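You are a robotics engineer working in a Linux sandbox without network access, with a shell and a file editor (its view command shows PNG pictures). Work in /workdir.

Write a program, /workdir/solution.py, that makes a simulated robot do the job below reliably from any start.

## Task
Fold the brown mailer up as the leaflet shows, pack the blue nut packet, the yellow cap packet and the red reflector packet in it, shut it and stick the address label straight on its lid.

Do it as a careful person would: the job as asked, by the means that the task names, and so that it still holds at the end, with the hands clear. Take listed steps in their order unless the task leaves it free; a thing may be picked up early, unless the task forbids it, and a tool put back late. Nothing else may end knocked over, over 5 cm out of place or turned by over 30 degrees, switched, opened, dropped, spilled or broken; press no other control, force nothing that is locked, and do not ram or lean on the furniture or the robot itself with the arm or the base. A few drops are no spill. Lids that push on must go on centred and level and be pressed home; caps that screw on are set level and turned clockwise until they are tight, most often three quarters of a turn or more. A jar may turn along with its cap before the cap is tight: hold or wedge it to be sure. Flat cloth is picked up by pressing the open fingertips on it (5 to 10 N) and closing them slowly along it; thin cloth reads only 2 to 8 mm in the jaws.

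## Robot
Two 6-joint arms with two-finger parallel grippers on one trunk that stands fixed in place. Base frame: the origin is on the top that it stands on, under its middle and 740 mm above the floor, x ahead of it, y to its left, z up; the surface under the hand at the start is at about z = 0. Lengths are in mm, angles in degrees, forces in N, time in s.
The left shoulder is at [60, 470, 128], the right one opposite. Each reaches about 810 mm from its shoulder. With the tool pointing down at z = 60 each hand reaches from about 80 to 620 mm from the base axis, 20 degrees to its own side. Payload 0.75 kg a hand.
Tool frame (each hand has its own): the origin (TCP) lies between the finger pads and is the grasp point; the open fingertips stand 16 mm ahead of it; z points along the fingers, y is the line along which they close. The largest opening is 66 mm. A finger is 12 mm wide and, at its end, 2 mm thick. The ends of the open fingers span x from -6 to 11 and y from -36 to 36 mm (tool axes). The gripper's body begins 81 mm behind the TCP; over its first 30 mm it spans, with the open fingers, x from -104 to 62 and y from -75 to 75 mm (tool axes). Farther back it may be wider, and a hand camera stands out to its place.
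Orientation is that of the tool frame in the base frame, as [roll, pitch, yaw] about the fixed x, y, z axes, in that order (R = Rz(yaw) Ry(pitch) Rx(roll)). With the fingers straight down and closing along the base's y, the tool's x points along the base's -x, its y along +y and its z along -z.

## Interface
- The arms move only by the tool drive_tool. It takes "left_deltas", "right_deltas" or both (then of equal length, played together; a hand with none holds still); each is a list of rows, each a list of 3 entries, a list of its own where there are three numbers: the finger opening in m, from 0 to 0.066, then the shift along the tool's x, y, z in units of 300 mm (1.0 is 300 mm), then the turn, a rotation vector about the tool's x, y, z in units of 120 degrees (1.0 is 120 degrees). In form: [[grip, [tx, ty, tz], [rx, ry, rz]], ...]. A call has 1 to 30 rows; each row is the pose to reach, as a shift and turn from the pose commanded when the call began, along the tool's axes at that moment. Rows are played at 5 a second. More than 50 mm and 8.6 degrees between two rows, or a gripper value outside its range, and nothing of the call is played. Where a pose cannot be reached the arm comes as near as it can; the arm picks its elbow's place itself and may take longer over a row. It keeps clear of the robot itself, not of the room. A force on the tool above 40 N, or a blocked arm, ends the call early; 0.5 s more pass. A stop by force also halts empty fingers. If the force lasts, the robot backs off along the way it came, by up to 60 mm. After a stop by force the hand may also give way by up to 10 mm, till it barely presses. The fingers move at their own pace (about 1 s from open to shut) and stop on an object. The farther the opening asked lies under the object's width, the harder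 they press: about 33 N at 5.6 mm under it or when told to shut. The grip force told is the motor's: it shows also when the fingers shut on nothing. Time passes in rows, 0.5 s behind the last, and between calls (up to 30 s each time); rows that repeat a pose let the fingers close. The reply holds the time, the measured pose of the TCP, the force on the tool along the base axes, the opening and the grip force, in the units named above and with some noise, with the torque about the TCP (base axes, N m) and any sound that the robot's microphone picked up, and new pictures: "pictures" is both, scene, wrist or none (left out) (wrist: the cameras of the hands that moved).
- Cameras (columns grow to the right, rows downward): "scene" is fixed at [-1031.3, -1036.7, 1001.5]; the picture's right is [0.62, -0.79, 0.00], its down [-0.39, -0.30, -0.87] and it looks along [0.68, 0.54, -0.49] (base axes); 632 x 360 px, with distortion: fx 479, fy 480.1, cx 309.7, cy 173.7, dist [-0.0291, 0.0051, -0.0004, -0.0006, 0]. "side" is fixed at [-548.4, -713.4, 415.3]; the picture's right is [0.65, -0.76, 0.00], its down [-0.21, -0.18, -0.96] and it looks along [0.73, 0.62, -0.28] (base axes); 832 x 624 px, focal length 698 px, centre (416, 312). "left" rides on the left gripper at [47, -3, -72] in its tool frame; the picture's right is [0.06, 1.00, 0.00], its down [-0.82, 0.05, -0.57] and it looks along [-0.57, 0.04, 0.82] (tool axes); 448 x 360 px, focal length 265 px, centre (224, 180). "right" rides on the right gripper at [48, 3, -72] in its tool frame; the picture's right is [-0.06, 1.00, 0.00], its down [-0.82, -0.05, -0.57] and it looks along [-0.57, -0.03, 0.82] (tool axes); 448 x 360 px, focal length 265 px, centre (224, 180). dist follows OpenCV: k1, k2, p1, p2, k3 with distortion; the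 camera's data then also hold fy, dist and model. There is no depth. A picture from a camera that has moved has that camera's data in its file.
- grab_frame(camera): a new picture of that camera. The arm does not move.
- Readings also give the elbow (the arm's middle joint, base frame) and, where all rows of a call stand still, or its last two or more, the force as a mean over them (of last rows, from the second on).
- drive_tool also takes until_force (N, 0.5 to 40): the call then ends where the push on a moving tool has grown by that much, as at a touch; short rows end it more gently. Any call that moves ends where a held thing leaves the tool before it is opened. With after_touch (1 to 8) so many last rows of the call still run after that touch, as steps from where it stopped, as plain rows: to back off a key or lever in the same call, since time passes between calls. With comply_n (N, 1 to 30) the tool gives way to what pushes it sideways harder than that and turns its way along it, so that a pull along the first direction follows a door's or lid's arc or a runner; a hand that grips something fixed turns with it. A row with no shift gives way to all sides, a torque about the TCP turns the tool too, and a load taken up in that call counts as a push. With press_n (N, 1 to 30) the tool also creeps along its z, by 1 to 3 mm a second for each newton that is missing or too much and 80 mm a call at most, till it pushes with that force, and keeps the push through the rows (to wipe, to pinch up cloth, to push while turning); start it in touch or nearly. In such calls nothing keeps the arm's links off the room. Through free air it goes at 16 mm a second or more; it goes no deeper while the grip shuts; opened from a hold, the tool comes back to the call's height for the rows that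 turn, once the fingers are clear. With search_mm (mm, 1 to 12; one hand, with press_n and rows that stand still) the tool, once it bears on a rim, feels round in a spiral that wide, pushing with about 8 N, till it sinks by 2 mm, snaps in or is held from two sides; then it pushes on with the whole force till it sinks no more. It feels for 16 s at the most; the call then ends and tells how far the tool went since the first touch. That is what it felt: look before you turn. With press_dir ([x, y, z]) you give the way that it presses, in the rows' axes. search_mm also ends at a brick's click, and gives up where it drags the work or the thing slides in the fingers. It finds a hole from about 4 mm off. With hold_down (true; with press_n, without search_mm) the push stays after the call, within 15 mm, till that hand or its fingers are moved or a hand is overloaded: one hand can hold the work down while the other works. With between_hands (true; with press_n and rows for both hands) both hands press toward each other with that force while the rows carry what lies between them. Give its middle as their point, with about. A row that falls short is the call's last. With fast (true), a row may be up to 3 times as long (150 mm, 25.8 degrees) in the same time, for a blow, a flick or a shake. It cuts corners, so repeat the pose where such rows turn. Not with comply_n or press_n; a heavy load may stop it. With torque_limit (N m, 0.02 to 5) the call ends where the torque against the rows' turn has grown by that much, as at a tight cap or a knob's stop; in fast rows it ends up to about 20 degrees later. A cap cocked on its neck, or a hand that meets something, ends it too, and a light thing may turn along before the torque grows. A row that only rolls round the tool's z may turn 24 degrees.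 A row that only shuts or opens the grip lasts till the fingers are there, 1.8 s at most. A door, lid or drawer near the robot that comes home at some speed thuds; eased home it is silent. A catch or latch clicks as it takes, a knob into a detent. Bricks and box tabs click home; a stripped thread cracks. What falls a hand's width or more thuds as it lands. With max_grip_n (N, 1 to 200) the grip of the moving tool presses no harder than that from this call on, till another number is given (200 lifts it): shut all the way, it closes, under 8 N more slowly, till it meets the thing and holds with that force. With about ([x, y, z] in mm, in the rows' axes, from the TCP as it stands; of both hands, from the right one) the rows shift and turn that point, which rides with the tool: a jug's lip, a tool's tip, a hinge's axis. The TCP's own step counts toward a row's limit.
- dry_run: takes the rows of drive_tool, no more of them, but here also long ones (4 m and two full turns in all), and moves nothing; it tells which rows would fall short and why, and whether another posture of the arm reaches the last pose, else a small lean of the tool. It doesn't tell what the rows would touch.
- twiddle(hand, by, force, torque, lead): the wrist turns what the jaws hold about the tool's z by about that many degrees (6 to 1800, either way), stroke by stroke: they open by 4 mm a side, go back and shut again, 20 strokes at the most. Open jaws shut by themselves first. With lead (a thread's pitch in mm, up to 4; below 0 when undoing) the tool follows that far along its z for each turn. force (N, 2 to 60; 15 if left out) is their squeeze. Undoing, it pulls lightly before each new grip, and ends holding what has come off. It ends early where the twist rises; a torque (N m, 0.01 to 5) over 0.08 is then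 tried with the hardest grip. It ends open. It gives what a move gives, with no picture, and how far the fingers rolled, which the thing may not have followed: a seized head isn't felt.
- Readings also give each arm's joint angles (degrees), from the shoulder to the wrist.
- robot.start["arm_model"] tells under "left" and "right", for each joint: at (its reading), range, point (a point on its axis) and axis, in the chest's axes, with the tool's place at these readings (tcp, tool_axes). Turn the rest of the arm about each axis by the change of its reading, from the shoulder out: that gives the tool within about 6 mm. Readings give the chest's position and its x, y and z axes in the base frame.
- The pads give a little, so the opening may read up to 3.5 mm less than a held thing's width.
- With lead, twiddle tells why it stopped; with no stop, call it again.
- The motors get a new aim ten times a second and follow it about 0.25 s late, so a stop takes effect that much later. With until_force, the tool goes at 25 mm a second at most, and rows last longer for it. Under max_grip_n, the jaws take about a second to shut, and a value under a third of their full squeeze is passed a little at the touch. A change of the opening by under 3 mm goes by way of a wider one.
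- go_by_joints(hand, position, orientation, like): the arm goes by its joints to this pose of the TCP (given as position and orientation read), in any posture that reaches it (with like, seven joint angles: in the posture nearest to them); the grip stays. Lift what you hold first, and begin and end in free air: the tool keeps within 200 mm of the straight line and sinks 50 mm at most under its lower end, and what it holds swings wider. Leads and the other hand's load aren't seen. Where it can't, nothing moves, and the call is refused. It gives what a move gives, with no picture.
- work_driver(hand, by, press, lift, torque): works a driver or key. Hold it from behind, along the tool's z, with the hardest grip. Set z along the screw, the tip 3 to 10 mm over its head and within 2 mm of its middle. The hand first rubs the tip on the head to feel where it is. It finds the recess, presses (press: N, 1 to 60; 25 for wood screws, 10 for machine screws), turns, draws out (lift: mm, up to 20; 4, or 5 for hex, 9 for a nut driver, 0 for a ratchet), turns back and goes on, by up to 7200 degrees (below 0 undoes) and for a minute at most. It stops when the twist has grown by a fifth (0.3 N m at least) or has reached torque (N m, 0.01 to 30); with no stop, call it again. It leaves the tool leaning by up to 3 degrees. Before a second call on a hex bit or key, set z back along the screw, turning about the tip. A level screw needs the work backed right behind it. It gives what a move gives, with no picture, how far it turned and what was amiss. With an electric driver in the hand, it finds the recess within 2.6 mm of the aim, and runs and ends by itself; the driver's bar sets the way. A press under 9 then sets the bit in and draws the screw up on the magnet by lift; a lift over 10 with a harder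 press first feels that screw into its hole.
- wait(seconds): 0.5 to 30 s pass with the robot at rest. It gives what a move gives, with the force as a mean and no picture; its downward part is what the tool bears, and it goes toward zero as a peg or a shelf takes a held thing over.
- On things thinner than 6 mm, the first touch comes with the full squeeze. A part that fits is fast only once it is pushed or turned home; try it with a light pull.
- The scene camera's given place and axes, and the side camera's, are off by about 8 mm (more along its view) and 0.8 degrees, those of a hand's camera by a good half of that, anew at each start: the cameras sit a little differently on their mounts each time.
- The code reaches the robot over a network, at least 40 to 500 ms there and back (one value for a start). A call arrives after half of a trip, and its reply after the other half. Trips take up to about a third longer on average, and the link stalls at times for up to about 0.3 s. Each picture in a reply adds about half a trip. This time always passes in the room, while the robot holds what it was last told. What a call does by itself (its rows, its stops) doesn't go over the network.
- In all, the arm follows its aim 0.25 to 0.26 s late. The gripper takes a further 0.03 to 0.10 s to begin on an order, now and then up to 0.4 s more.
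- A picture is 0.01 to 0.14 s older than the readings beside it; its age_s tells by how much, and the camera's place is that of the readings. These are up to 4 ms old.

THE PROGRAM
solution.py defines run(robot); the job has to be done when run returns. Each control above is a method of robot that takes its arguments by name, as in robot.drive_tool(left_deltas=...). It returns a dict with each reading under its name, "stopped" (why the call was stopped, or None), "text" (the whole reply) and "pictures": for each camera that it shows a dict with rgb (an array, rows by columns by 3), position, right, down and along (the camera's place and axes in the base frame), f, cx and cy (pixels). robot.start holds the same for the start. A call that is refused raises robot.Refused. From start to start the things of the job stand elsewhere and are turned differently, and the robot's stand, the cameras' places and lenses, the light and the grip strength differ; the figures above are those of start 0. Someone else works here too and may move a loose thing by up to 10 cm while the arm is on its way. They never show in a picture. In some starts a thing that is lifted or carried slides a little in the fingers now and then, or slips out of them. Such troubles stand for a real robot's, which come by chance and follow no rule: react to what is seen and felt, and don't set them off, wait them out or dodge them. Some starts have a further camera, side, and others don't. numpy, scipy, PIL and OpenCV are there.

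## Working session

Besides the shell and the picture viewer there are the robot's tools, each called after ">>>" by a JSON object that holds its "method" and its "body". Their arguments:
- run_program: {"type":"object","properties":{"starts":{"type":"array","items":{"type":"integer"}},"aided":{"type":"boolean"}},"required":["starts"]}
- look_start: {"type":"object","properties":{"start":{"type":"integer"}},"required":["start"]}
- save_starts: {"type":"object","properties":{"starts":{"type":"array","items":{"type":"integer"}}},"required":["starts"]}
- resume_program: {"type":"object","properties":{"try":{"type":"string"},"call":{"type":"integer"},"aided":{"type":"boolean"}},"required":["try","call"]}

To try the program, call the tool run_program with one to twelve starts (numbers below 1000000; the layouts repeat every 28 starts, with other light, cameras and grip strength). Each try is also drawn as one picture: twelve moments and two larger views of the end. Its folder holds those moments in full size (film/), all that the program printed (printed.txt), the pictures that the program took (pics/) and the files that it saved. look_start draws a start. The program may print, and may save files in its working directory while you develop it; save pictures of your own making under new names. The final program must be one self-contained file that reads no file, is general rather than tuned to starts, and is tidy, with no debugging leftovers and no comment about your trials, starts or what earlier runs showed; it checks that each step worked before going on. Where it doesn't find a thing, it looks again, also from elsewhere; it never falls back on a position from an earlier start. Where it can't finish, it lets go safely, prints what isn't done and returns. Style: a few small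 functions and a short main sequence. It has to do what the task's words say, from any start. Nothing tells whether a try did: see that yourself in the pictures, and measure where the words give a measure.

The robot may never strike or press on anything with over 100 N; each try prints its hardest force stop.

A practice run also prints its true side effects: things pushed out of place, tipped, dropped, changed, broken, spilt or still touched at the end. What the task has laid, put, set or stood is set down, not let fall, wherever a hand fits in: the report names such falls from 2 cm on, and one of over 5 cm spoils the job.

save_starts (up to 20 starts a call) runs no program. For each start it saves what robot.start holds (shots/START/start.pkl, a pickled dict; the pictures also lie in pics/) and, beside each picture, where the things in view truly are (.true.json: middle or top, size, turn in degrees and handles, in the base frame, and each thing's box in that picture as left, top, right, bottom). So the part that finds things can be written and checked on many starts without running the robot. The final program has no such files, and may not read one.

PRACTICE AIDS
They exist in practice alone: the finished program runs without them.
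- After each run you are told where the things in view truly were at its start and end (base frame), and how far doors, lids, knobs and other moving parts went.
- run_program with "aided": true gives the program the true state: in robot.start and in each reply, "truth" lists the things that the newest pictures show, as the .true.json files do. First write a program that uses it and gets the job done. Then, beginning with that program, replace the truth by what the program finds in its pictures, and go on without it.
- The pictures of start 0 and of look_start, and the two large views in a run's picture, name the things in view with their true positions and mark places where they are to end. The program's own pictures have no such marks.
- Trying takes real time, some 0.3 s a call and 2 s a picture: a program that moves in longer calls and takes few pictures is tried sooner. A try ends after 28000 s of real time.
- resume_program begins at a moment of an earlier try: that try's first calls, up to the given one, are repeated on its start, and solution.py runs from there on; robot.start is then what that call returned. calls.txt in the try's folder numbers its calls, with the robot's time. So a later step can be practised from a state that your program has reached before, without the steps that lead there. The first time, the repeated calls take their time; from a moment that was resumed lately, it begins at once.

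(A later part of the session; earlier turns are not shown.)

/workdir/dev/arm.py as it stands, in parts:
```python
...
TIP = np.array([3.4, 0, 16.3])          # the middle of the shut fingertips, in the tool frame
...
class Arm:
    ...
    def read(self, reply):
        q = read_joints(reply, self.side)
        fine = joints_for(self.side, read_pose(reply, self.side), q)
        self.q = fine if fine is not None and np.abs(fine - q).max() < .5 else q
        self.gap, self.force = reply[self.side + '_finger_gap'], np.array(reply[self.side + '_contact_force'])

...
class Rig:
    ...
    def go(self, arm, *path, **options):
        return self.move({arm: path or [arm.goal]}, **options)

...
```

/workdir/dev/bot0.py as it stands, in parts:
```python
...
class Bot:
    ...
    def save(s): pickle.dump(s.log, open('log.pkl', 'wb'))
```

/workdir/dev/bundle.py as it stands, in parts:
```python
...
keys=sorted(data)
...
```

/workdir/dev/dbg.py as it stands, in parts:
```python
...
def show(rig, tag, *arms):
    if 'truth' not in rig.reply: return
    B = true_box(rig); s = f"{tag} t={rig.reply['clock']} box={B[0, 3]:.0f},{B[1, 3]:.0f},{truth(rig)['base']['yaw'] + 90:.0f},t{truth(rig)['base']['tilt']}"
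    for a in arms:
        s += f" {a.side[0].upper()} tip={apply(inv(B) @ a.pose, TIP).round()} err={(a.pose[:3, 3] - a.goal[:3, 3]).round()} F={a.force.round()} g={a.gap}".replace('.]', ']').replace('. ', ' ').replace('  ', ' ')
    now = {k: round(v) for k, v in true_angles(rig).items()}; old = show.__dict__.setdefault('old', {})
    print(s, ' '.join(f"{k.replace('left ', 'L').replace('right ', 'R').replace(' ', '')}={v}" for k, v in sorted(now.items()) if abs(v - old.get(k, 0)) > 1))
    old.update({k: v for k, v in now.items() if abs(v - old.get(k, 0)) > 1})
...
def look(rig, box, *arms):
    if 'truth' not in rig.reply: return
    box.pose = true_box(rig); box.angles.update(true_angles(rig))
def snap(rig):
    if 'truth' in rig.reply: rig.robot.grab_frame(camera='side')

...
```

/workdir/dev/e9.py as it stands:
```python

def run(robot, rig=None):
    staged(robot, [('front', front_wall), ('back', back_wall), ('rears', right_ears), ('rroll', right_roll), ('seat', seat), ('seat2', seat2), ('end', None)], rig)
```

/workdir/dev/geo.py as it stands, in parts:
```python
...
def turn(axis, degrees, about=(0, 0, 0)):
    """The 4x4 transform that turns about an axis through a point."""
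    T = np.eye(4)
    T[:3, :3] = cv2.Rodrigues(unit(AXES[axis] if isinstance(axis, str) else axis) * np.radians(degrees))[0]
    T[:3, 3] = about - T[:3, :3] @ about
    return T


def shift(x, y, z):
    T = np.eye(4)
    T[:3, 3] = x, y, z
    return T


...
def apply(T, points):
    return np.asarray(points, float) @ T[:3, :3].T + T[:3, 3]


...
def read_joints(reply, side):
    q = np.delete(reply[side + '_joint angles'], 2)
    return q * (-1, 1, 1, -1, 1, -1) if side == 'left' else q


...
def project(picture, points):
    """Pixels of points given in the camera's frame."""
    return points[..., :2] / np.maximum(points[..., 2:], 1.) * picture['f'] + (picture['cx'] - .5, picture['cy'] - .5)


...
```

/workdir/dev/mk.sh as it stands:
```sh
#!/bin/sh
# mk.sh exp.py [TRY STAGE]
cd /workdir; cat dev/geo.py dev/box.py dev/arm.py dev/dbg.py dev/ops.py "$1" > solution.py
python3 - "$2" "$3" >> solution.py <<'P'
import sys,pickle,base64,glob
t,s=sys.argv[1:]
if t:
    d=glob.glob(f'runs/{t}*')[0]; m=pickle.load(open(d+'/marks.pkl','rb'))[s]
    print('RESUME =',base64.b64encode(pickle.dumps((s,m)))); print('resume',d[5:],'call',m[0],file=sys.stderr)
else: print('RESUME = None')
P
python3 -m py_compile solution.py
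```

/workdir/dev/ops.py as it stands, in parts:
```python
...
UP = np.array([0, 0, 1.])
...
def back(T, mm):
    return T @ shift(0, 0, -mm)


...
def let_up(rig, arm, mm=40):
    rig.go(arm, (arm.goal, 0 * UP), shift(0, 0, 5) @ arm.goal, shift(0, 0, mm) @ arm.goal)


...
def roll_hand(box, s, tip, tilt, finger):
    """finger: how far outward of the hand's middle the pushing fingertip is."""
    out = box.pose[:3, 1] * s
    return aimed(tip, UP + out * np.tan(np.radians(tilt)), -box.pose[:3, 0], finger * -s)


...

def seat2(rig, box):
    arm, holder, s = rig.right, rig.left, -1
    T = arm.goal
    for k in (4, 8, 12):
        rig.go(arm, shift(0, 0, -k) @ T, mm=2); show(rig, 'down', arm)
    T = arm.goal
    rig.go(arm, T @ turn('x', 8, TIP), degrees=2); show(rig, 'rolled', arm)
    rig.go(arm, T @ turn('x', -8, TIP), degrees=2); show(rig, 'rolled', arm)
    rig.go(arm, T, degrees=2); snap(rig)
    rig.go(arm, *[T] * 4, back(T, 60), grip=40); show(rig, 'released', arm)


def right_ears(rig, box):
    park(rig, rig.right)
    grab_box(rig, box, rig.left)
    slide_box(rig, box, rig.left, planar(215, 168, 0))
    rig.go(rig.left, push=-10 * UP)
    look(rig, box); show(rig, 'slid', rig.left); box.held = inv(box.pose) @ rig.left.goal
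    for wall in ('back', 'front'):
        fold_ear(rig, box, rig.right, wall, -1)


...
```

>>> {"method": "resume_program", "body": {"try": "028_start0", "call": 75, "aided": true}}

```text
start 0: the program ran to its end; ended at 274 s after 40 calls; force stops 0; side effects: spares box front is still touched; picture: runs/033_start0/film.png
truly, at the start (base frame, mm): brown mailer middle [102.0, 191.0, 2.0], turned -83.0 degrees; blue nut packet middle [17.0, -185.0, 20.0], turned 3.0 degrees; brown mailer inside top [106.0, 192.0, 3.0], turned -83.0 degrees; yellow cap packet middle [28.0, -265.0, 20.0], turned 7.0 degrees; red reflector packet middle [120.0, -217.0, 20.0], turned -83.0 degrees; address label middle [217.0, -209.0, 87.0], turned -85.0 degrees; brown mailer right lid wing middle [284.0, 103.0, 2.0], turned to 0.0 degrees (shut 90.0, open 0.0); brown mailer right back ear middle [200.0, 82.0, 2.0], turned to 0.0 degrees (shut 90.0, open 0.0); brown mailer right inner wall middle [124.0, -1.0, 2.0], turned to 0.0 degrees (shut 90.0, open 0.0); label feeder middle [260.0, -206.0, 49.0], turned -85.0 degrees; brown mailer right wall top middle [120.0, 31.0, 2.0], turned to 0.0 degrees (shut 90.0, open 0.0); brown mailer right outer wall middle [116.0, 64.0, 2.0], turned to -0.0 degrees (shut 90.0, open 0.0); brown mailer lid middle [271.0, 211.0, 2.0], turned to -0.0 degrees (shut 90.0, open 0.0); mailer leaflet middle [520.0, 153.0, 133.0], turned -94.0 degrees; brown mailer back wall middle [187.0, 201.0, 2.0], turned to -0.0 degrees (shut 90.0, open 0.0); brown mailer tuck flap middle [351.0, 220.0, 2.0], turned to -0.0 degrees (shut 90.0, open 0.0)
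truly, at the end (base frame, mm): brown mailer middle [218.0, 172.0, 2.0], turned -89.0 degrees; blue nut packet middle [17.0, -185.0, 20.0], turned 3.0 degrees; brown mailer inside top [222.0, 172.0, 3.0], turned -89.0 degrees; yellow cap packet middle [28.0, -265.0, 20.0], turned 7.0 degrees; red reflector packet middle [120.0, -217.0, 20.0], turned -83.0 degrees; address label middle [217.0, -209.0, 87.0], turned -85.0 degrees; brown mailer right wall top middle [219.0, 69.0, 63.0], turned to 46.4 degrees (shut 90.0, open 0.0); brown mailer left front ear middle [160.0, 291.0, 30.0], turned to -1.5 degrees (shut 90.0, open 0.0); brown mailer right inner wall middle [219.0, 98.0, 53.0], turned to 75.4 degrees (shut 90.0, open 0.0); brown mailer right front ear middle [189.0, 76.0, 30.0], turned to 89.3 degrees (shut 90.0, open 0.0); brown mailer right outer wall middle [219.0, 70.0, 32.0], turned to 83.6 degrees (shut 90.0, open 0.0); brown mailer front wall middle [162.0, 171.0, 31.0], turned to 91.8 degrees (shut 90.0, open 0.0); brown mailer left outer wall middle [216.0, 300.0, 2.0], turned to 0.6 degrees (shut 90.0, open 0.0); brown mailer right lid wing middle [297.0, 64.0, 115.0], turned to 0.5 degrees (shut 90.0, open 0.0); brown mailer left back ear middle [279.0, 292.0, 29.0], turned to -1.0 degrees (shut 90.0, open 0.0); brown mailer lid middle [295.0, 173.0, 114.0], turned to 1.7 degrees (shut 90.0, open 0.0)
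truly, parts that move: brown mailer right lid wing turns from 90 (shut) to 0 (open) degrees: 0 at the start, 0 to 0.5 on the way, 0.5 at the end; brown mailer right back ear turns from 90 (shut) to 0 (open) degrees: 0 at the start, 0 to 90 on the way, 88 at the end; brown mailer right inner wall turns from 90 (shut) to 0 (open) degrees: 0 at the start, 0 to 118.2 on the way, 75.4 at the end; brown mailer right wall top turns from 90 (shut) to 0 (open) degrees: 0 at the start, -0.4 to 72.7 on the way, 46.4 at the end; brown mailer right outer wall turns from 90 (shut) to 0 (open) degrees: -0 at the start, -0 to 90.5 on the way, 83.6 at the end; brown mailer lid turns from 90 (shut) to 0 (open) degrees: -0 at the start, -0 to 2.1 on the way, 1.7 at the end; brown mailer back wall turns from 90 (shut) to 0 (open) degrees: -0 at the start, -0 to 90.7 on the way, 84.7 at the end; brown mailer tuck flap turns from 90 (shut) to 0 (open) degrees: -0 at the start, -0 to 20.1 on the way, 20.1 at the end
1 -1 -3] F=[-2 -4 -0] g=66.0 L tip=[71 77 45] err=[ 0 -0 -1] F=[ 1 0 10] g=1.9 back=75 Rinner=7 Router=27 Rtop=8
roll 65 t=216.1 box=217,170,1,t2 R tip=[ -13 -119 109] err=[-1 -2 -2] F=[-1 -5 -1] g=66.0 back=73 Router=56
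roll 92 t=218.3 box=217,170,1,t1 R tip=[-13 -74 121] err=[-1 -2 -2] F=[-2 -5 -0] g=65.8 Rbackear=88 Rfrontear=88 Router=85
upright t=220.6 box=217,170,2,t0 L tip=[57 76 48] err=[ 0 -0 -0] F=[ 2 -1 4] g=1.9 back=90 Rinner=5 Rtop=6
roll 120 t=222.9 box=217,170,2,t0 R tip=[-15 -55 119] err=[-1 -1 -2] F=[-2 -6 2] g=66.0 Rfrontear=90 Rinner=12 Router=90 Rtop=16
roll 150 t=225.2 box=217,170,1,t0 R tip=[-13 -38 110] err=[-0 0 1] F=[-1 -5 1] g=66.0 Rfrontear=92 Rtop=44 tuck=20
shut t=228.4 box=217,170,1,t0 R tip=[-13 -62 88] err=[-0 1 1] F=[1 5 1] g=0.0 Rbackear=90 Rfrontear=89 Rtop=48
opened t=232.0 box=217,170,1,t0 R tip=[-13 -93 76] err=[-1 1 -1] F=[2 6 2] g=66.0 Rinner=10 Router=88 Rtop=51
roll 180 t=234.2 box=217,170,1,t0 R tip=[-13 -87 64] err=[-1 0 2] F=[-1 -6 2] g=66.0 Rfrontear=95 Rinner=17 Router=90 Rtop=65
roll 205 t=236.3 box=217,171,1,t0 R tip=[-13 -89 50] err=[-1 1 2] F=[-2 -5 2] g=66.0 front=80 Rinner=36 Rtop=73
roll 225 t=238.2 box=217,171,1,t0 R tip=[-13 -96 38] err=[-1 2 0] F=[2 8 3] g=66.0 Rfrontear=93 Rinner=59
== seat 97
closing t=240.8 box=217,170,2,t0 R tip=[-17 -93 31] err=[-0 0 3] F=[ -2 -10  9] g=13.9 Rfrontear=90 Rinner=103 Rtop=68
squeezed t=242.7 box=218,171,1,t0 R tip=[-16 -95 31] err=[-0 -1 3] F=[-1 -8 7] g=8.2 front=82 Rinner=113
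eased t=244.2 box=218,171,1,t0 R tip=[-16 -95 31] err=[-0 -1 3] F=[ 0 -3 13] g=8.4 
let go t=247.0 box=218,173,1,t0 R tip=[-16 -96 31] err=[-0 1 3] F=[-1 -2 9] g=8.4 Rtop=66
grab t=257.6 box=218,173,1,t0 L tip=[-62 73 33] err=[ 0 1 -1] F=[-1 0 6] g=1.9 back=86 Lfrontear=-2
front up t=260.4 box=218,173,1,t0 R tip=[-16 -95 31] err=[-0 1 3] F=[ 0 -5 6] g=8.4 L tip=[-57 73 33] err=[-2 0 -1] F=[-5 7 8] g=1.9 front=91
== seat2 107
down t=262.2 box=218,173,1,t0 R tip=[-16 -95 31] err=[-0 1 7] F=[ 0 -1 15] g=8.4 
down t=263.5 box=218,173,1,t0 R tip=[-16 -95 31] err=[ 0 1 11] F=[-0 -4 18] g=8.4 
down t=264.8 box=218,173,1,t0 R tip=[-16 -95 31] err=[ 0 1 15] F=[-1 -7 21] g=8.6 
rolled t=267.0 box=218,173,1,t0 R tip=[-16 -94 31] err=[ 0 2 15] F=[ 1 -3 13] g=10.3 Rinner=118 Rtop=61
rolled t=269.6 box=218,173,1,t0 R tip=[-15 -96 29] err=[ 0 0 13] F=[ -2 -10 13] g=9.4 
released t=274.3 box=218,172,1,t0 R tip=[-17 -95 77] err=[-1 0 1] F=[ 0 -2 -2] g=39.6 Rbackear=88 Rinner=76 Router=84 Rtop=47
== end 115
```

```bash
cd /workdir
cat dev/rect.py | head -40; cat dev/flat.py | head -60; python3 -c "
from PIL import Image
im=Image.open('runs/033_start0/film.png'); print(im.size); im.crop((700,600,1220,1000)).resize((1040,800),Image.LANCZOS).save('pics/m.png')"
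```

```text
import numpy as np,cv2,json
from scipy.spatial.transform import Rotation as Rot
P='runs/003_start0/pics/'
K=np.array([[264.7,0,224],[0,264.7,180],[0,0,1.]])
def uv(p,off): return [447.5-((p[0]-off[0]+.5)/2-.5)-.5+0.5, 359.5-((p[1]-off[1]+.5)/2-.5)-.5+0.5]
picks={'014':((0,0),[((553,224),(225,-87)),((254,242),(225,87)),((566,408),(115.5,-87)),((265,430),(115.5,87)),((587,509),(56.5,-98)),((259,531),(56.5,98)),((694,503),(56.5,-157)),((601,705),(-56.5,-98))]),
'016':((896,0),[((1477,181),(115.5,-87)),((1177,204),(115.5,87)),((1499,282),(56.5,-98)),((1172,306),(56.5,98)),((1513,479),(-56.5,-98)),((1187,505),(-56.5,98)),((1163,17),(225,87))]),
'017':((0,720),[((430,805),(115.5,-87)),((461,951),(56.5,-98)),((479,1237),(-56.5,-98)),((613,942),(56.5,-157)),((629,1226),(-56.5,-157)),((17,1267),(-56.5,98))]),
'018':((896,720),[((1328,864),(225,-87)),((1345,1131),(115.5,-87)),((1374,1273),(56.5,-98)),((1524,1265),(56.5,-157)),((912,1157),(115.5,87)),((905,1303),(56.5,98))])}
out=[]
for n,(off,pp) in picks.items():
    im=cv2.imread(P+n+'_left.png'); c=json.load(open(P+n+'_left.json'))
    I=np.array([uv(a,off) for a,b in pp]); O=np.array([[*b,3] for a,b in pp],float)
    ok,rv,tv=cv2.solvePnP(O,I,K,None,flags=cv2.SOLVEPNP_ITERATIVE)
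    pr=cv2.projectPoints(O,rv,tv,K,None)[0][:,0]; print(n,np.abs(pr-I).max())
    R=cv2.Rodrigues(rv)[0]; C=-R.T@tv[:,0]
    a=np.radians(7); M=np.array([[np.cos(a),-np.sin(a),0],[np.sin(a),np.cos(a),0],[0,0,1]])
    Cw=M@C+[102,191,0]; Rw=M@R.T; Rn=np.array([c['right'],c['down'],c['along']]).T
    print(' cam true-read',(Cw-c['position']).round(1),np.degrees(Rot.from_matrix(Rw@Rn.T).as_rotvec()).round(2))
    s=3
    X,Y=np.meshgrid(290-np.arange(420*s)/s,10-np.arange(250*s)/s,indexing='ij')
    q=(np.stack([X,Y,X*0+3],-1)@R.T+tv[:,0])@K.T
    r=cv2.remap(im,(q[...,0]/q[...,2]-.5+.5).astype('f4'),(q[...,1]/q[...,2]).astype('f4'),cv2.INTER_CUBIC)
    out.append(r)
good=lambda r:(r.max(2)>70)
A=np.where(good(out[3])[...,None],out[3],out[0]);B=np.where(good(out[2])[...,None],out[2],out[1])
W=np.hstack([A,B])
for k in (0,750):
  for x in range(-120,290,20):
    cv2.line(W,(k,(290-x)*3),(k+749,(290-x)*3),(255,0,0),1) if x%20==0 else 0
    cv2.putText(W,str(x),(k,(290-x)*3-2),0,.45,(0,0,255),1)
  for y in range(0,-240,-20):
    cv2.line(W,(k+(10-y)*3,0),(k+(10-y)*3,1259),(255,0,0),1); cv2.putText(W,str(-y),(k+(10-y)*3+2,12),0,.45,(0,0,255),1)
W=cv2.addWeighted(W,.5,np.hstack([A,B]),.5,0)
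cv2.imwrite('pics/m.png',W)

def blank_mask(scale, pad=0):
    mask = np.zeros((int(500 * scale), int(460 * scale)), np.uint8)
    for *_, outline in PANELS.values():
        cv2.fillPoly(mask, [np.round((np.array(outline)[:, ::-1] + (230, 170)) * scale * 16).astype(np.int32)], 1, shift=4)
    return mask


def blank_edge():
    """Points along the flat blank's rim, with their outward normals."""
    mask, points, normals = blank_mask(2), [], []
    for *_, outline in PANELS.values():
        for a, b in zip(np.array(outline, float), np.roll(outline, -1, 0)):
            length = np.linalg.norm(b - a)
            n = np.array([a[1] - b[1], b[0] - a[0]]) / length
            for t in np.arange(2, length - 1.5, 3.):
                p = a + (b - a) * t / length
                if not any(mask[tuple(np.round((p + n * d + (170, 230)) * 2).astype(int))] for d in (2, 4, 6)):
                    points.append(np.r_[p, CARD])
                    normals.append(np.r_[n, 0])
    return np.array(points), np.array(normals)


def warmth(rgb):
    f = cv2.GaussianBlur(rgb.astype(np.float32), (0, 0), .7) + 4
    return np.log(f[..., 0] / f[..., 2]), f.mean(2)


def sample(image, pixels):
    shape = pixels.shape[:-1]
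    p = pixels.reshape(-1, shape[-1], 2).astype(np.float32)
    return cv2.remap(image, p[..., 0], p[..., 1], cv2.INTER_LINEAR, borderMode=cv2.BORDER_CONSTANT, borderValue=np.nan).reshape(shape)

RIM = blank_edge()

def fit_flat(picture, T, reaches=(25, 12, 6, 3, 3)):
    """T: blank in camera."""
    warm, light = warmth(picture['rgb'])
    dark = np.nanpercentile(light, 80) * .4
    P0, N = RIM
    for reach in reaches:
        eye = inv(T)[:3, 3]
        P = P0.copy(); P[((eye - P) * N).sum(1) > 0, 2] = 0
        u = project(picture, apply(T, P)); n = project(picture, apply(T, P + np.cross(N, (0, 0, 1)))) - u
        n = np.c_[-n[:, 1], n[:, 0]]; n /= np.linalg.norm(n, axis=1)[:, None]
        n *= np.sign(((project(picture, apply(T, P + N)) - u) * n).sum(1))[:, None]
        d = np.arange(-reach - 3, reach + 3.1, .5)
        px = u[:, None] + n[:, None] * d[:, None]
        w, l = sample(warm, px), sample(light, px)
        g = (w[:, :-12] - w[:, 12:]); g1 = (w[:, 4:-8] - w[:, 8:-4])
        ok = (g > .25) & (l[:, 12:] > dark) & (l[:, :-12] > dark)
        score = np.where(ok, g1, 0); score = np.nan_to_num(score)
        k = score.argmax(1); good = (score.max(1) > .1) & (k > 0) & (k < score.shape[1] - 1) & (apply(T, P)[:, 2] > 20)
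        i = np.flatnonzero(good); k = k[i]
        if len(i) < 20: return None
        a, b, c = score[i, k - 1], score[i, k], score[i, k + 1]
        off = d[6:-6][k] + .25 * (a - c) / np.minimum(a - 2 * b + c, -1e-6)
        target = u[i] + n[i] * off[:, None]
        f = lambda v: ((project(picture, apply(twist(v) @ T, P[i])) - target) * n[i]).sum(1)
        s = least_squares(f, np.zeros(6), loss='cauchy', f_scale=max(reach / 6, .5))
(1280, 1000)
```

View /workdir/pics/m.png

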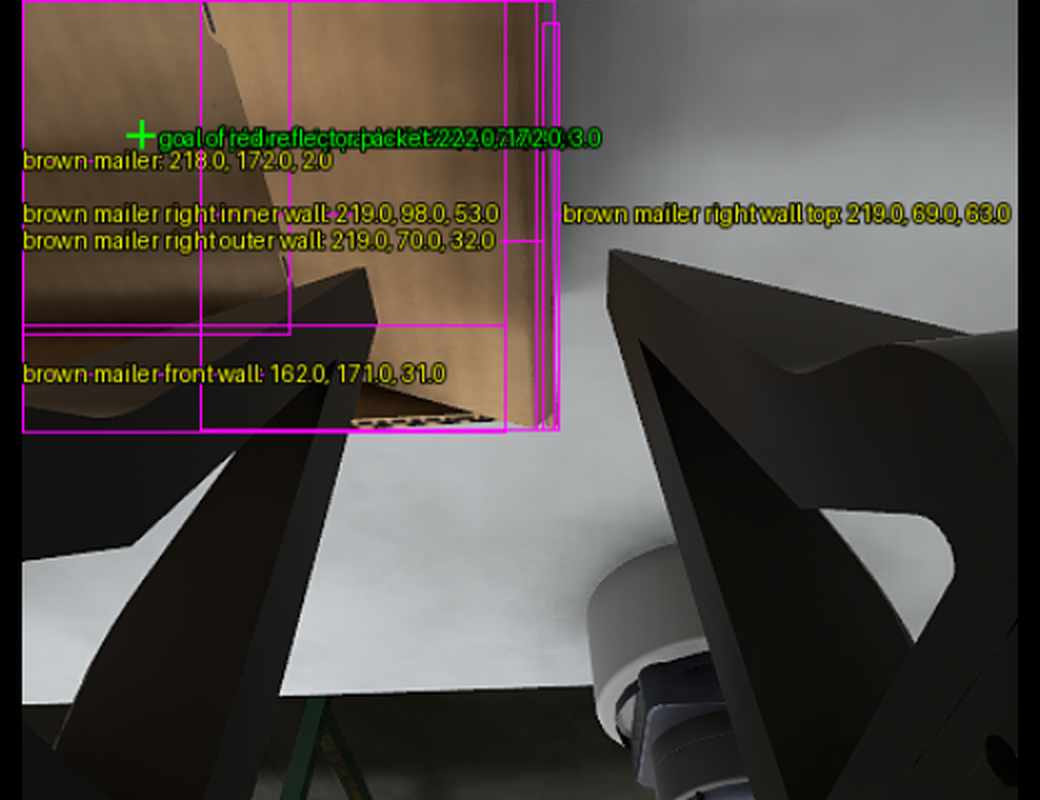

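```bash
cd /workdir && cat > dev/rect2.py <<'E'
import pickle,glob
for f in ('geo','box','arm','flat'): exec(open(f'/workdir/dev/{f}.py').read())
log=pickle.load(open('runs/004_start0/log.pkl','rb'))
print(type(log),len(log), log[0].keys() if isinstance(log[0],dict) else [type(x) for x in log[0]])
E
python3 dev/rect2.py; sed -n 60,100p dev/flat.py; cat dev/bundle.py; cat dev/fing.py
```

```text
<class 'list'> 118 dict_keys(['stopped', 'text', 'clock', 'left_position', 'left_orientation', 'left_contact_force', 'left_torque', 'left_finger_gap', 'left_gripper_force', 'left_joint angles', 'left_elbow', 'right_position', 'right_orientation', 'right_contact_force', 'right_torque', 'right_finger_gap', 'right_gripper_force', 'right_joint angles', 'right_elbow', 'chest position', 'chest axes', 'truth', 'pictures', 'arm_model'])
        s = least_squares(f, np.zeros(6), loss='cauchy', f_scale=max(reach / 6, .5))
        T = twist(s.x) @ T
    res = f(s.x * 0)
    J = s.jac
    return T, dict(n=int((np.abs(res) < 1).sum()), rms=np.median(np.abs(res)), P=P[i], target=target, nrm=n[i], res=res, cov=np.linalg.inv(J.T @ J))
import sys,pickle,scipy.sparse as sp
src=open('dev/fing.py').read()
exec(src[:src.index("L=pickle")])
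obs,P0,MOUNT=pickle.load(open('fing.pkl','rb')); data=pickle.load(open('cal.pkl','rb'))
AX=[2,1,1,2,1,2]
def torque(h,q):
    F=links(h,q)
    ms=[(.8,1,apply(F[1],(20,0,200))),(.32,2,apply(F[2],(0,0,100))),(.41,3,apply(F[3],(0,0,250))),(.12,4,apply(F[4],(0,0,45))),(.9,5,apply(F[5],(-20,0,100)))]
    return np.array([sum(np.cross(c-F[j][:3,3],(0,0,-9.81*m))@F[j][:3,AX[j]] for m,k,c in ms if k>=j)/1000 for j in range(6)])
keys=sorted(data)
for k in keys:
    for d in data[k]: d['tau']=torque(k[1],d['q']); d['dir']=np.sign(d['q']-d['qp'])*(np.abs(d['q']-d['qp'])>.5)
if __name__=='__main__':
  # free fit per picture of the tool pose, with the mount from the fingers + kinematic model
  def model(x,i,d,h,mode):
    G=x[:18];o=x[29+i*15:29+i*15+15]
    q=d['q']+o[:6]+G[:6]*d['tau']+G[6:12]*np.tanh(d['tau']/.1)+G[12:18]*d['dir']
    B=d['B']@planar(*x[29+(i//2*2)*15+12:29+(i//2*2)*15+15])
    return inv(forward(h,q)@MOUNT[h]@twist(o[6:12]))@B
  def f(x,split=False):
    R=[];P=x[18:29]
    for i,k in enumerate(keys):
        r=[];h=k[1];o=x[29+i*15:29+i*15+15]
        for d in data[k][:-2]:
            T=model(x,i,d,h,0); e=((project(pic,apply(T,d['P'][::3]))-d['target'][::3])*d['nrm'][::3]).sum(1)
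            r.append(e[np.abs(d['res'][::3])<1.2])
        M=inv(MOUNT[h]@twist(o[6:12]))
        r+=[2*((project(pic,apply(M,finger_pts(g,P)[0]))-t)*n).sum(1)[ok] for g,ok,t,n in obs[k][1]]
        r+=[o[:6]/3,o[6:9]/4,o[9:12]/.5,o[12:]/.1]
        R.append(np.concatenate(r))
    R.append(np.r_[x[:18]*.5,(P[2]-16)*5])
    return R if split else np.concatenate(R)
  x=np.r_[np.zeros(18),P0,np.concatenate([np.r_[np.zeros(6),obs[k][0],0,0,0] for k in keys])]
  R=f(x,True);S=sp.lil_matrix((sum(map(len,R)),len(x)));S[:,:29]=1;a=0
  for i,r in enumerate(R[:-1]):
    S[a:a+len(r),29+i*15:44+i*15]=1;j=29+(i//2*2)*15;S[a:a+len(r),j+12:j+15]=1;a+=len(r)
  from scipy.optimize._numdiff import approx_derivative,group_columns
  gr=group_columns(S)
  for it in range(7):
    r=f(x);J=approx_derivative(f,x,method='2-point',abs_step=1e-4,sparsity=(S,gr),f0=r).toarray();w=1/np.sqrt(1+(r/2)**2)
    x=x-np.linalg.lstsq(J*w[:,None],r*w,rcond=None)[0]
  print('median',np.median(np.abs(f(x))));print('flex',x[:6],'\nslack',x[6:12],'\ndir',x[12:18],'\nfinger',x[18:29])
  for i,k in enumerate(keys):
    o=x[29+i*15:44+i*15];print(k,o[:6],o[6:12],o[12:])
    E=[]
    for d in data[k][:-2]:
        M=inv(MOUNT[k[1]]@twist(o[6:12]));A=inv(model(x,i,d,k[1],0))@M;Bm=inv(d['T'])@M
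        E.append(np.r_[Bm[:3,3]-A[:3,3],untwist(Bm@inv(A))[3:]])
    print('   rms',np.std(E,0),np.mean(E,0))
  pickle.dump(x,open('bundle.pkl','wb'))
import sys,pickle
exec(open('dev/geo.py').read()+open('dev/box.py').read()+open('dev/flat.py').read())
np.set_printoptions(precision=2,suppress=True,linewidth=150)
pic=dict(f=264.7,cx=224,cy=180)
def finger_pts(g,P,ts=np.linspace(0,1,12)):
    # returns list of (point,direction) for both fingers
    ax,ay,az,bx,by,bz,cy,d1x,d1y,d2x,d2y=P
    out=[];dirs=[]
    for s in (1,-1):
        A=np.array([ax,ay+g/2,az]);B=np.array([bx,by+g/2,bz]);Cc=np.array([ax,cy+g/2,az])
        for p0,d,lo,hi in ((A,B-A,.25,.75),(Cc,np.array([d1x,d1y,-1]),3,35),(B,np.array([d2x,d2y,-1]),4,50)):
            for t in ts: out.append((p0+d*(lo+(hi-lo)*t))*(1,s,1)); dirs.append(d*(1,s,1))
    return np.array(out),np.array(dirs)
L=pickle.load(open('runs/004_start0/log.pkl','rb'))
MOUNT={h:inv(read_pose(L[0],h))@camera_pose(L[0]['pictures'][h]) for h in ('left','right')}
picks={66:[(462,182),(452,217),(555,503),(627,234),(186,169),(192,205),(75,503),(0,213)],33:[(396,179),(388,214),(453,503),(627,260),(255,172),(257,208),(178,503),(0,236)]}
def f(x):
    M=inv(MOUNT['left']@twist(x[:6]));P=x[6:];r=list(x[:3]/4)+list(x[3:6]/.5)
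    ax,ay,az,bx,by,bz,cy,d1x,d1y,d2x,d2y=P
    r+=[(az-16)/.1,(bz-16)/.5,cy-1,ay,by,(d1x-.35)/.1,(d2x+.35)/.1]
    for g,pp in picks.items():
        pp=(np.array(pp)+.5)/1.4-.5
        for s,q in ((1,pp[:4]),(-1,pp[4:])):
            pr=lambda p:project(pic,apply(M,np.array(p)*(1,s,1)))
            A=np.array([ax,ay+g/2,az]);B=np.array([bx,by+g/2,bz]);Cc=np.array([ax,cy+g/2,az])
            r+=list(pr(A)-q[0])+list(pr(B)-q[1])
            for p0,d,t in ((B,[d2x,d2y,-1],q[2]),(Cc,[d1x,d1y,-1],q[3])):
                a,b=pr(p0),pr(p0+np.array(d)*20);n=unit(b-a);r.append(n[0]*(t-a)[1]-n[1]*(t-a)[0])
    return r
s=least_squares(f,np.r_[np.zeros(6),8,0,16,-4,0,16,1,.35,.3,-.35,.05]);print(s.x,np.abs(s.fun).max())
P0=s.x[6:]
def measure(p,M,g,P,reach):
    pts,d=finger_pts(g,P)
    u=project(p,apply(M,pts));n=project(p,apply(M,pts+d*.1))-u;n=np.c_[-n[:,1],n[:,0]];n/=np.linalg.norm(n,axis=1)[:,None]
    c=project(p,apply(M,np.array([[0,s*(g/2+4),0] for s in (1,-1)]).repeat(36,0)))
    n*=np.sign(((u-c)*n).sum(1))[:,None]
    lum=p['rgb'].astype('f4').mean(2)
    ds=np.arange(-reach-2,reach+2.1,.25);l=sample(lum,u[:,None]+n[:,None]*ds[:,None])
    gq=np.nan_to_num(l[:,8:]-l[:,:-8]); gq=np.where(l[:,:-8]<np.percentile(lum,80)*.5,gq,0)
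    k=gq.argmax(1);ok=(gq.max(1)>25)&(k>4)&(k<gq.shape[1]-5)
    off=np.zeros(len(k))
    for i in np.flatnonzero(ok):
        w=np.maximum(gq[i,k[i]-4:k[i]+5]-.5*gq[i,k[i]],0);off[i]=(w*ds[4:-4][k[i]-4:k[i]+5]).sum()/w.sum()
    return ok,u+n*off[:,None],n
obs={}
for st in (0,1,2):
    L=pickle.load(open(f'runs/004_start{st}/log.pkl','rb'))
    for h in ('left','right'):
        ps=[(r[h+'_finger_gap'],r['pictures'][h]) for r in L[1:] if h in r.get('pictures',{})]
        ps=ps[:-2:4]+[ps[-1]]*3
        v=np.zeros(6)
        for reach in (25,12,5,3):
            M=inv(MOUNT[h]@twist(v));ms=[(g,*measure(p,M,g,P0,reach)) for g,p in ps]
            def ff(v):
                M=inv(MOUNT[h]@twist(v))
                return np.concatenate([((project(pic,apply(M,finger_pts(g,P0)[0]))-t)*n).sum(1)[ok] for g,ok,t,n in ms]+[v[:3]/4,v[3:]/.5])
            s=least_squares(ff,v,loss='cauchy',f_scale=reach/4);v=s.x
        print(st,h,v,len(s.fun),np.median(np.abs(s.fun)).round(2)); obs[st,h]=(v,ms)
pickle.dump((obs,P0,MOUNT),open('fing.pkl','wb'))
```

```bash
cd /workdir && cat > dev/rect2.py <<'E'
import pickle,glob
for f in ('geo','box','arm','flat'): exec(open(f'/workdir/dev/{f}.py').read())
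data=pickle.load(open('cal.pkl','rb'))
print(data.keys(), data[(0,'right')][0].keys())
ims=[]
for st in (0,1,2):
  L=pickle.load(open(f'runs/004_start{st}/log.pkl','rb'))
  for h in ('right','left'):
    for d in data[st,h]:
        r=min((r for r in L if h in r.get('pictures',{})),key=lambda r:np.abs(read_joints(r,h)-d['q']).sum())
        p=r['pictures'][h]; s=6
        X,Y=np.meshgrid(65-np.arange(130*s)/s,-75-np.arange(160*s)/s,indexing='ij')
        P=apply(d['T'],np.stack([X,Y,X*0+3],-1)); u=project(p,P).astype('f4')
        im=cv2.remap(p['rgb'],u[...,0],u[...,1],cv2.INTER_CUBIC)
        ims.append(((im.max(2)>60).mean()*1000-np.linalg.norm(P[390,480])*.7,im,st,h))
ims.sort(key=lambda a:-a[0]); print([(round(a[0]),)+a[2:] for a in ims[:5]])
out=[]
for a in ims[:2]:
    im=a[1].copy()
    for y in range(80,235,10):
        cv2.line(im,((y-75)*6,380),((y-75)*6,400),(255,0,0),1); cv2.putText(im,str(y),((y-75)*6-10,415),0,.4,(255,255,0),1)
    for x in range(-60,65,10): cv2.line(im,(40,(65-x)*6),(55,(65-x)*6),(255,0,0),1); cv2.putText(im,str(x),(5,(65-x)*6+4),0,.4,(255,255,0),1)
    out.append(im)
cv2.imwrite('pics/m.png',np.hstack(out)[...,::-1])
E
python3 dev/rect2.py
```

```text
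dict_keys([(0, 'left'), (0, 'right'), (1, 'left'), (1, 'right'), (2, 'left'), (2, 'right')]) dict_keys(['q', 'tool', 'C', 'T', 'B', 'k', 'qp', 'gap', 'n', 'rms', 'P', 'target', 'nrm', 'res', 'cov'])
[(815, 1, 'right'), (810, 1, 'left'), (806, 0, 'left'), (806, 0, 'left'), (802, 0, 'left')]
```

View /workdir/pics/m.png

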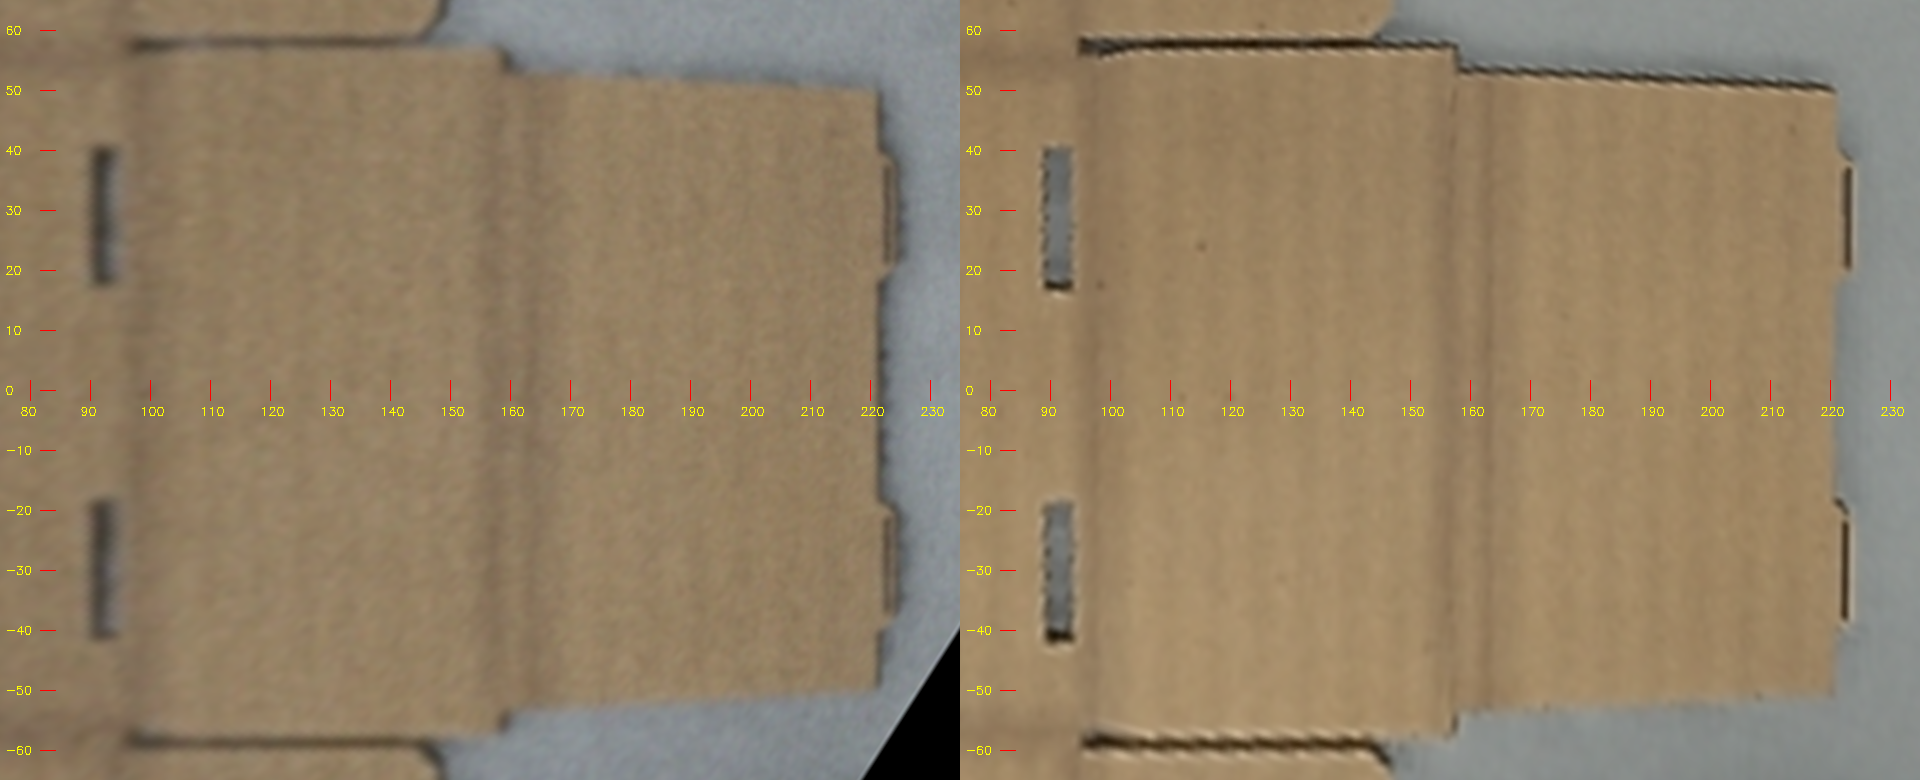

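```bash
cd /workdir && python3 - <<'P'
s=open('dev/ops.py').read()
a=s.index("def seat2("); b=s.index("def right_ears")
s=s[:a]+'''def seat2(rig, box):
    arm, holder, s = rig.right, rig.left, -1
    T = arm.goal
    rig.go(arm, push=-20 * UP); show(rig, 'press', arm)
    for k in range(2):
        rig.go(arm, T @ turn('y', 8, TIP), T @ turn('y', -3, TIP), T, degrees=3); show(rig, 'rocked', arm)
    rig.go(arm, push=-29 * UP); show(rig, 'press', arm)
    for k in range(2):
        rig.go(arm, T @ turn('y', 8, TIP), T @ turn('y', -3, TIP), T, degrees=3); show(rig, 'rocked', arm)
    for g in (10, 7):
        rig.go(arm, T, T, T, max_grip_n=g); show(rig, f'grip {g}', arm); print(rig.reply['right_gripper_force'])
    snap(rig)
    rig.go(arm, (T, 0 * UP), *[(T, None, 40)] * 4, back(T, 60)); show(rig, 'released', arm)


'''+s[b:]
open('dev/ops.py','w').write(s)
P
sh dev/mk.sh dev/e9.py 033 seat2
```

```text
resume 033_start0 call 107
```

>>> {"method": "resume_program", "body": {"try": "033_start0", "call": 107, "aided": true}}

```text
start 0: the program ran to its end; ended at 283 s after 10 calls; force stops 0; side effects: spares box front is still touched; picture: runs/034_start0/film.png
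truly, at the start (base frame, mm): brown mailer middle [102.0, 191.0, 2.0], turned -83.0 degrees; blue nut packet middle [17.0, -185.0, 20.0], turned 3.0 degrees; brown mailer inside top [106.0, 192.0, 3.0], turned -83.0 degrees; yellow cap packet middle [28.0, -265.0, 20.0], turned 7.0 degrees; red reflector packet middle [120.0, -217.0, 20.0], turned -83.0 degrees; address label middle [217.0, -209.0, 87.0], turned -85.0 degrees; brown mailer right lid wing middle [284.0, 103.0, 2.0], turned to 0.0 degrees (shut 90.0, open 0.0); brown mailer right back ear middle [200.0, 82.0, 2.0], turned to 0.0 degrees (shut 90.0, open 0.0); brown mailer right inner wall middle [124.0, -1.0, 2.0], turned to 0.0 degrees (shut 90.0, open 0.0); label feeder middle [260.0, -206.0, 49.0], turned -85.0 degrees; brown mailer right wall top middle [120.0, 31.0, 2.0], turned to 0.0 degrees (shut 90.0, open 0.0); brown mailer right outer wall middle [116.0, 64.0, 2.0], turned to -0.0 degrees (shut 90.0, open 0.0); brown mailer lid middle [271.0, 211.0, 2.0], turned to -0.0 degrees (shut 90.0, open 0.0); mailer leaflet middle [520.0, 153.0, 133.0], turned -94.0 degrees; brown mailer back wall middle [187.0, 201.0, 2.0], turned to -0.0 degrees (shut 90.0, open 0.0); brown mailer tuck flap middle [351.0, 220.0, 2.0], turned to -0.0 degrees (shut 90.0, open 0.0)
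truly, at the end (base frame, mm): brown mailer middle [219.0, 170.0, 3.0], turned -90.0 degrees; blue nut packet middle [17.0, -185.0, 20.0], turned 3.0 degrees; brown mailer inside top [223.0, 170.0, 4.0], turned -90.0 degrees; yellow cap packet middle [28.0, -265.0, 20.0], turned 7.0 degrees; red reflector packet middle [120.0, -217.0, 20.0], turned -83.0 degrees; address label middle [217.0, -209.0, 87.0], turned -85.0 degrees; brown mailer right wall top middle [219.0, 75.0, 64.0], turned to 71.0 degrees (shut 90.0, open 0.0); brown mailer left front ear middle [162.0, 289.0, 30.0], turned to -1.5 degrees (shut 90.0, open 0.0); brown mailer right inner wall middle [219.0, 79.0, 36.0], turned to 108.0 degrees (shut 90.0, open 0.0); brown mailer right front ear middle [188.0, 75.0, 32.0], turned to 89.5 degrees (shut 90.0, open 0.0); brown mailer right outer wall middle [219.0, 72.0, 34.0], turned to 89.8 degrees (shut 90.0, open 0.0); brown mailer front wall middle [163.0, 170.0, 32.0], turned to 91.3 degrees (shut 90.0, open 0.0); brown mailer left outer wall middle [218.0, 298.0, 2.0], turned to 0.7 degrees (shut 90.0, open 0.0); brown mailer right lid wing middle [289.0, 63.0, 118.0], turned to 0.5 degrees (shut 90.0, open 0.0); brown mailer left back ear middle [279.0, 290.0, 29.0], turned to -1.0 degrees (shut 90.0, open 0.0); brown mailer lid middle [289.0, 171.0, 116.0], turned to 1.7 degrees (shut 90.0, open 0.0)
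truly, parts that move: brown mailer right lid wing turns from 90 (shut) to 0 (open) degrees: 0 at the start, 0 to 0.5 on the way, 0.5 at the end; brown mailer right back ear turns from 90 (shut) to 0 (open) degrees: 0 at the start, 0 to 90 on the way, 89.5 at the end; brown mailer right inner wall turns from 90 (shut) to 0 (open) degrees: 0 at the start, 0 to 113.5 on the way, 108 at the end; brown mailer right wall top turns from 90 (shut) to 0 (open) degrees: 0 at the start, -0.4 to 72.7 on the way, 71 at the end; brown mailer right outer wall turns from 90 (shut) to 0 (open) degrees: -0 at the start, -0 to 90.5 on the way, 89.8 at the end; brown mailer lid turns from 90 (shut) to 0 (open) degrees: -0 at the start, -0 to 2.1 on the way, 1.7 at the end; brown mailer back wall turns from 90 (shut) to 0 (open) degrees: -0 at the start, -0 to 90.7 on the way, 85.8 at the end; brown mailer tuck flap turns from 90 (shut) to 0 (open) degrees: -0 at the start, -0 to 20.1 on the way, 20.1 at the end
== seat2 107
press t=262.8 box=218,173,1,t0 R tip=[-16 -95 31] err=[0 1 3] F=[ 0 -0 22] g=8.4 back=86 front=91 Lfrontear=-2 Rbackear=90 Rfrontear=90 Rinner=113 Router=90 Rtop=67
rocked t=265.5 box=218,173,1,t0 R tip=[-16 -96 28] err=[ 0 0 -0] F=[ 3 9 14] g=8.6 
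rocked t=268.3 box=218,173,1,t0 R tip=[-16 -96 25] err=[-0 0 -3] F=[ 3 9 12] g=8.4 
press t=269.8 box=218,172,1,t0 R tip=[-16 -96 24] err=[-0 -0 -4] F=[ 0 2 22] g=8.9 Rinner=111 Rtop=69
rocked t=272.4 box=218,172,1,t0 R tip=[-17 -96 20] err=[-1 -0 -8] F=[ 3 11 15] g=8.6 Rinner=109 Rtop=71
rocked t=275.1 box=219,171,1,t0 R tip=[-19 -96 17] err=[ -1 -1 -11] F=[ 3 11 13] g=8.6 
grip 10 t=276.6 box=218,170,0,t0 R tip=[-17 -96 17] err=[ -3 -2 -11] F=[2 6 9] g=8.6 
10.5
grip 7 t=278.1 box=218,170,0,t0 R tip=[-18 -96 17] err=[ -3 -2 -11] F=[1 3 9] g=8.9 
7.8
released t=282.7 box=219,170,0,t1 R tip=[-18 -96 74] err=[ -2 -2 -14] F=[ 0 -1 -2] g=39.8 lid=2
== end 117
```

```bash
cd /workdir
cat > dev/mk.sh <<'E'
#!/bin/sh
# mk.sh exp.py [TRY MARK [STAGE]]
cd /workdir; cat dev/geo.py dev/box.py dev/arm.py dev/dbg.py dev/ops.py "$1" > solution.py
python3 - "$2" "$3" "${4:-$3}" >> solution.py <<'P'
import sys,pickle,base64,glob
t,s,n=sys.argv[1:]
if t:
    d=glob.glob(f'runs/{t}*')[0]; m=pickle.load(open(d+'/marks.pkl','rb'))[s]
    print('RESUME =',base64.b64encode(pickle.dumps((n,m)))); print('resume',d[5:],'call',m[0],file=sys.stderr)
else: print('RESUME = None')
P
python3 -m py_compile solution.py
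E
python3 - <<'P'
s=open('dev/ops.py').read()
b=s.index("def right_ears")
s=s[:b]+'''def seat3(rig, box):
    arm, holder, s = rig.right, rig.left, -1
    look(rig, box)
    T = roll_hand(box, s, apply(box.pose, (-17, s * 93.5, 63)), 0, 0)
    rig.go(arm, shift(0, 0, 14) @ T, grip=0, free=True)
    rig.go(arm, *[shift(0, 0, 10) @ T] * 3, max_grip_n=200, free=True); show(rig, 'hover', arm)
    for f in (5, 10, 15, 20, 28):
        rig.go(arm, T, push=-f * UP, mm=3); show(rig, f'press {f}', arm)
    snap(rig)
    let_up(rig, arm); show(rig, 'up', arm)


'''+s[b:]
open('dev/ops.py','w').write(s)
s=open('dev/e9.py').read()
s=s.replace("('end', None)","('seat3', seat3), ('end', None)")
open('dev/e9.py','w').write(s)
P
sh dev/mk.sh dev/e9.py 034 end seat3
```

```text
resume 034_start0 call 117
```

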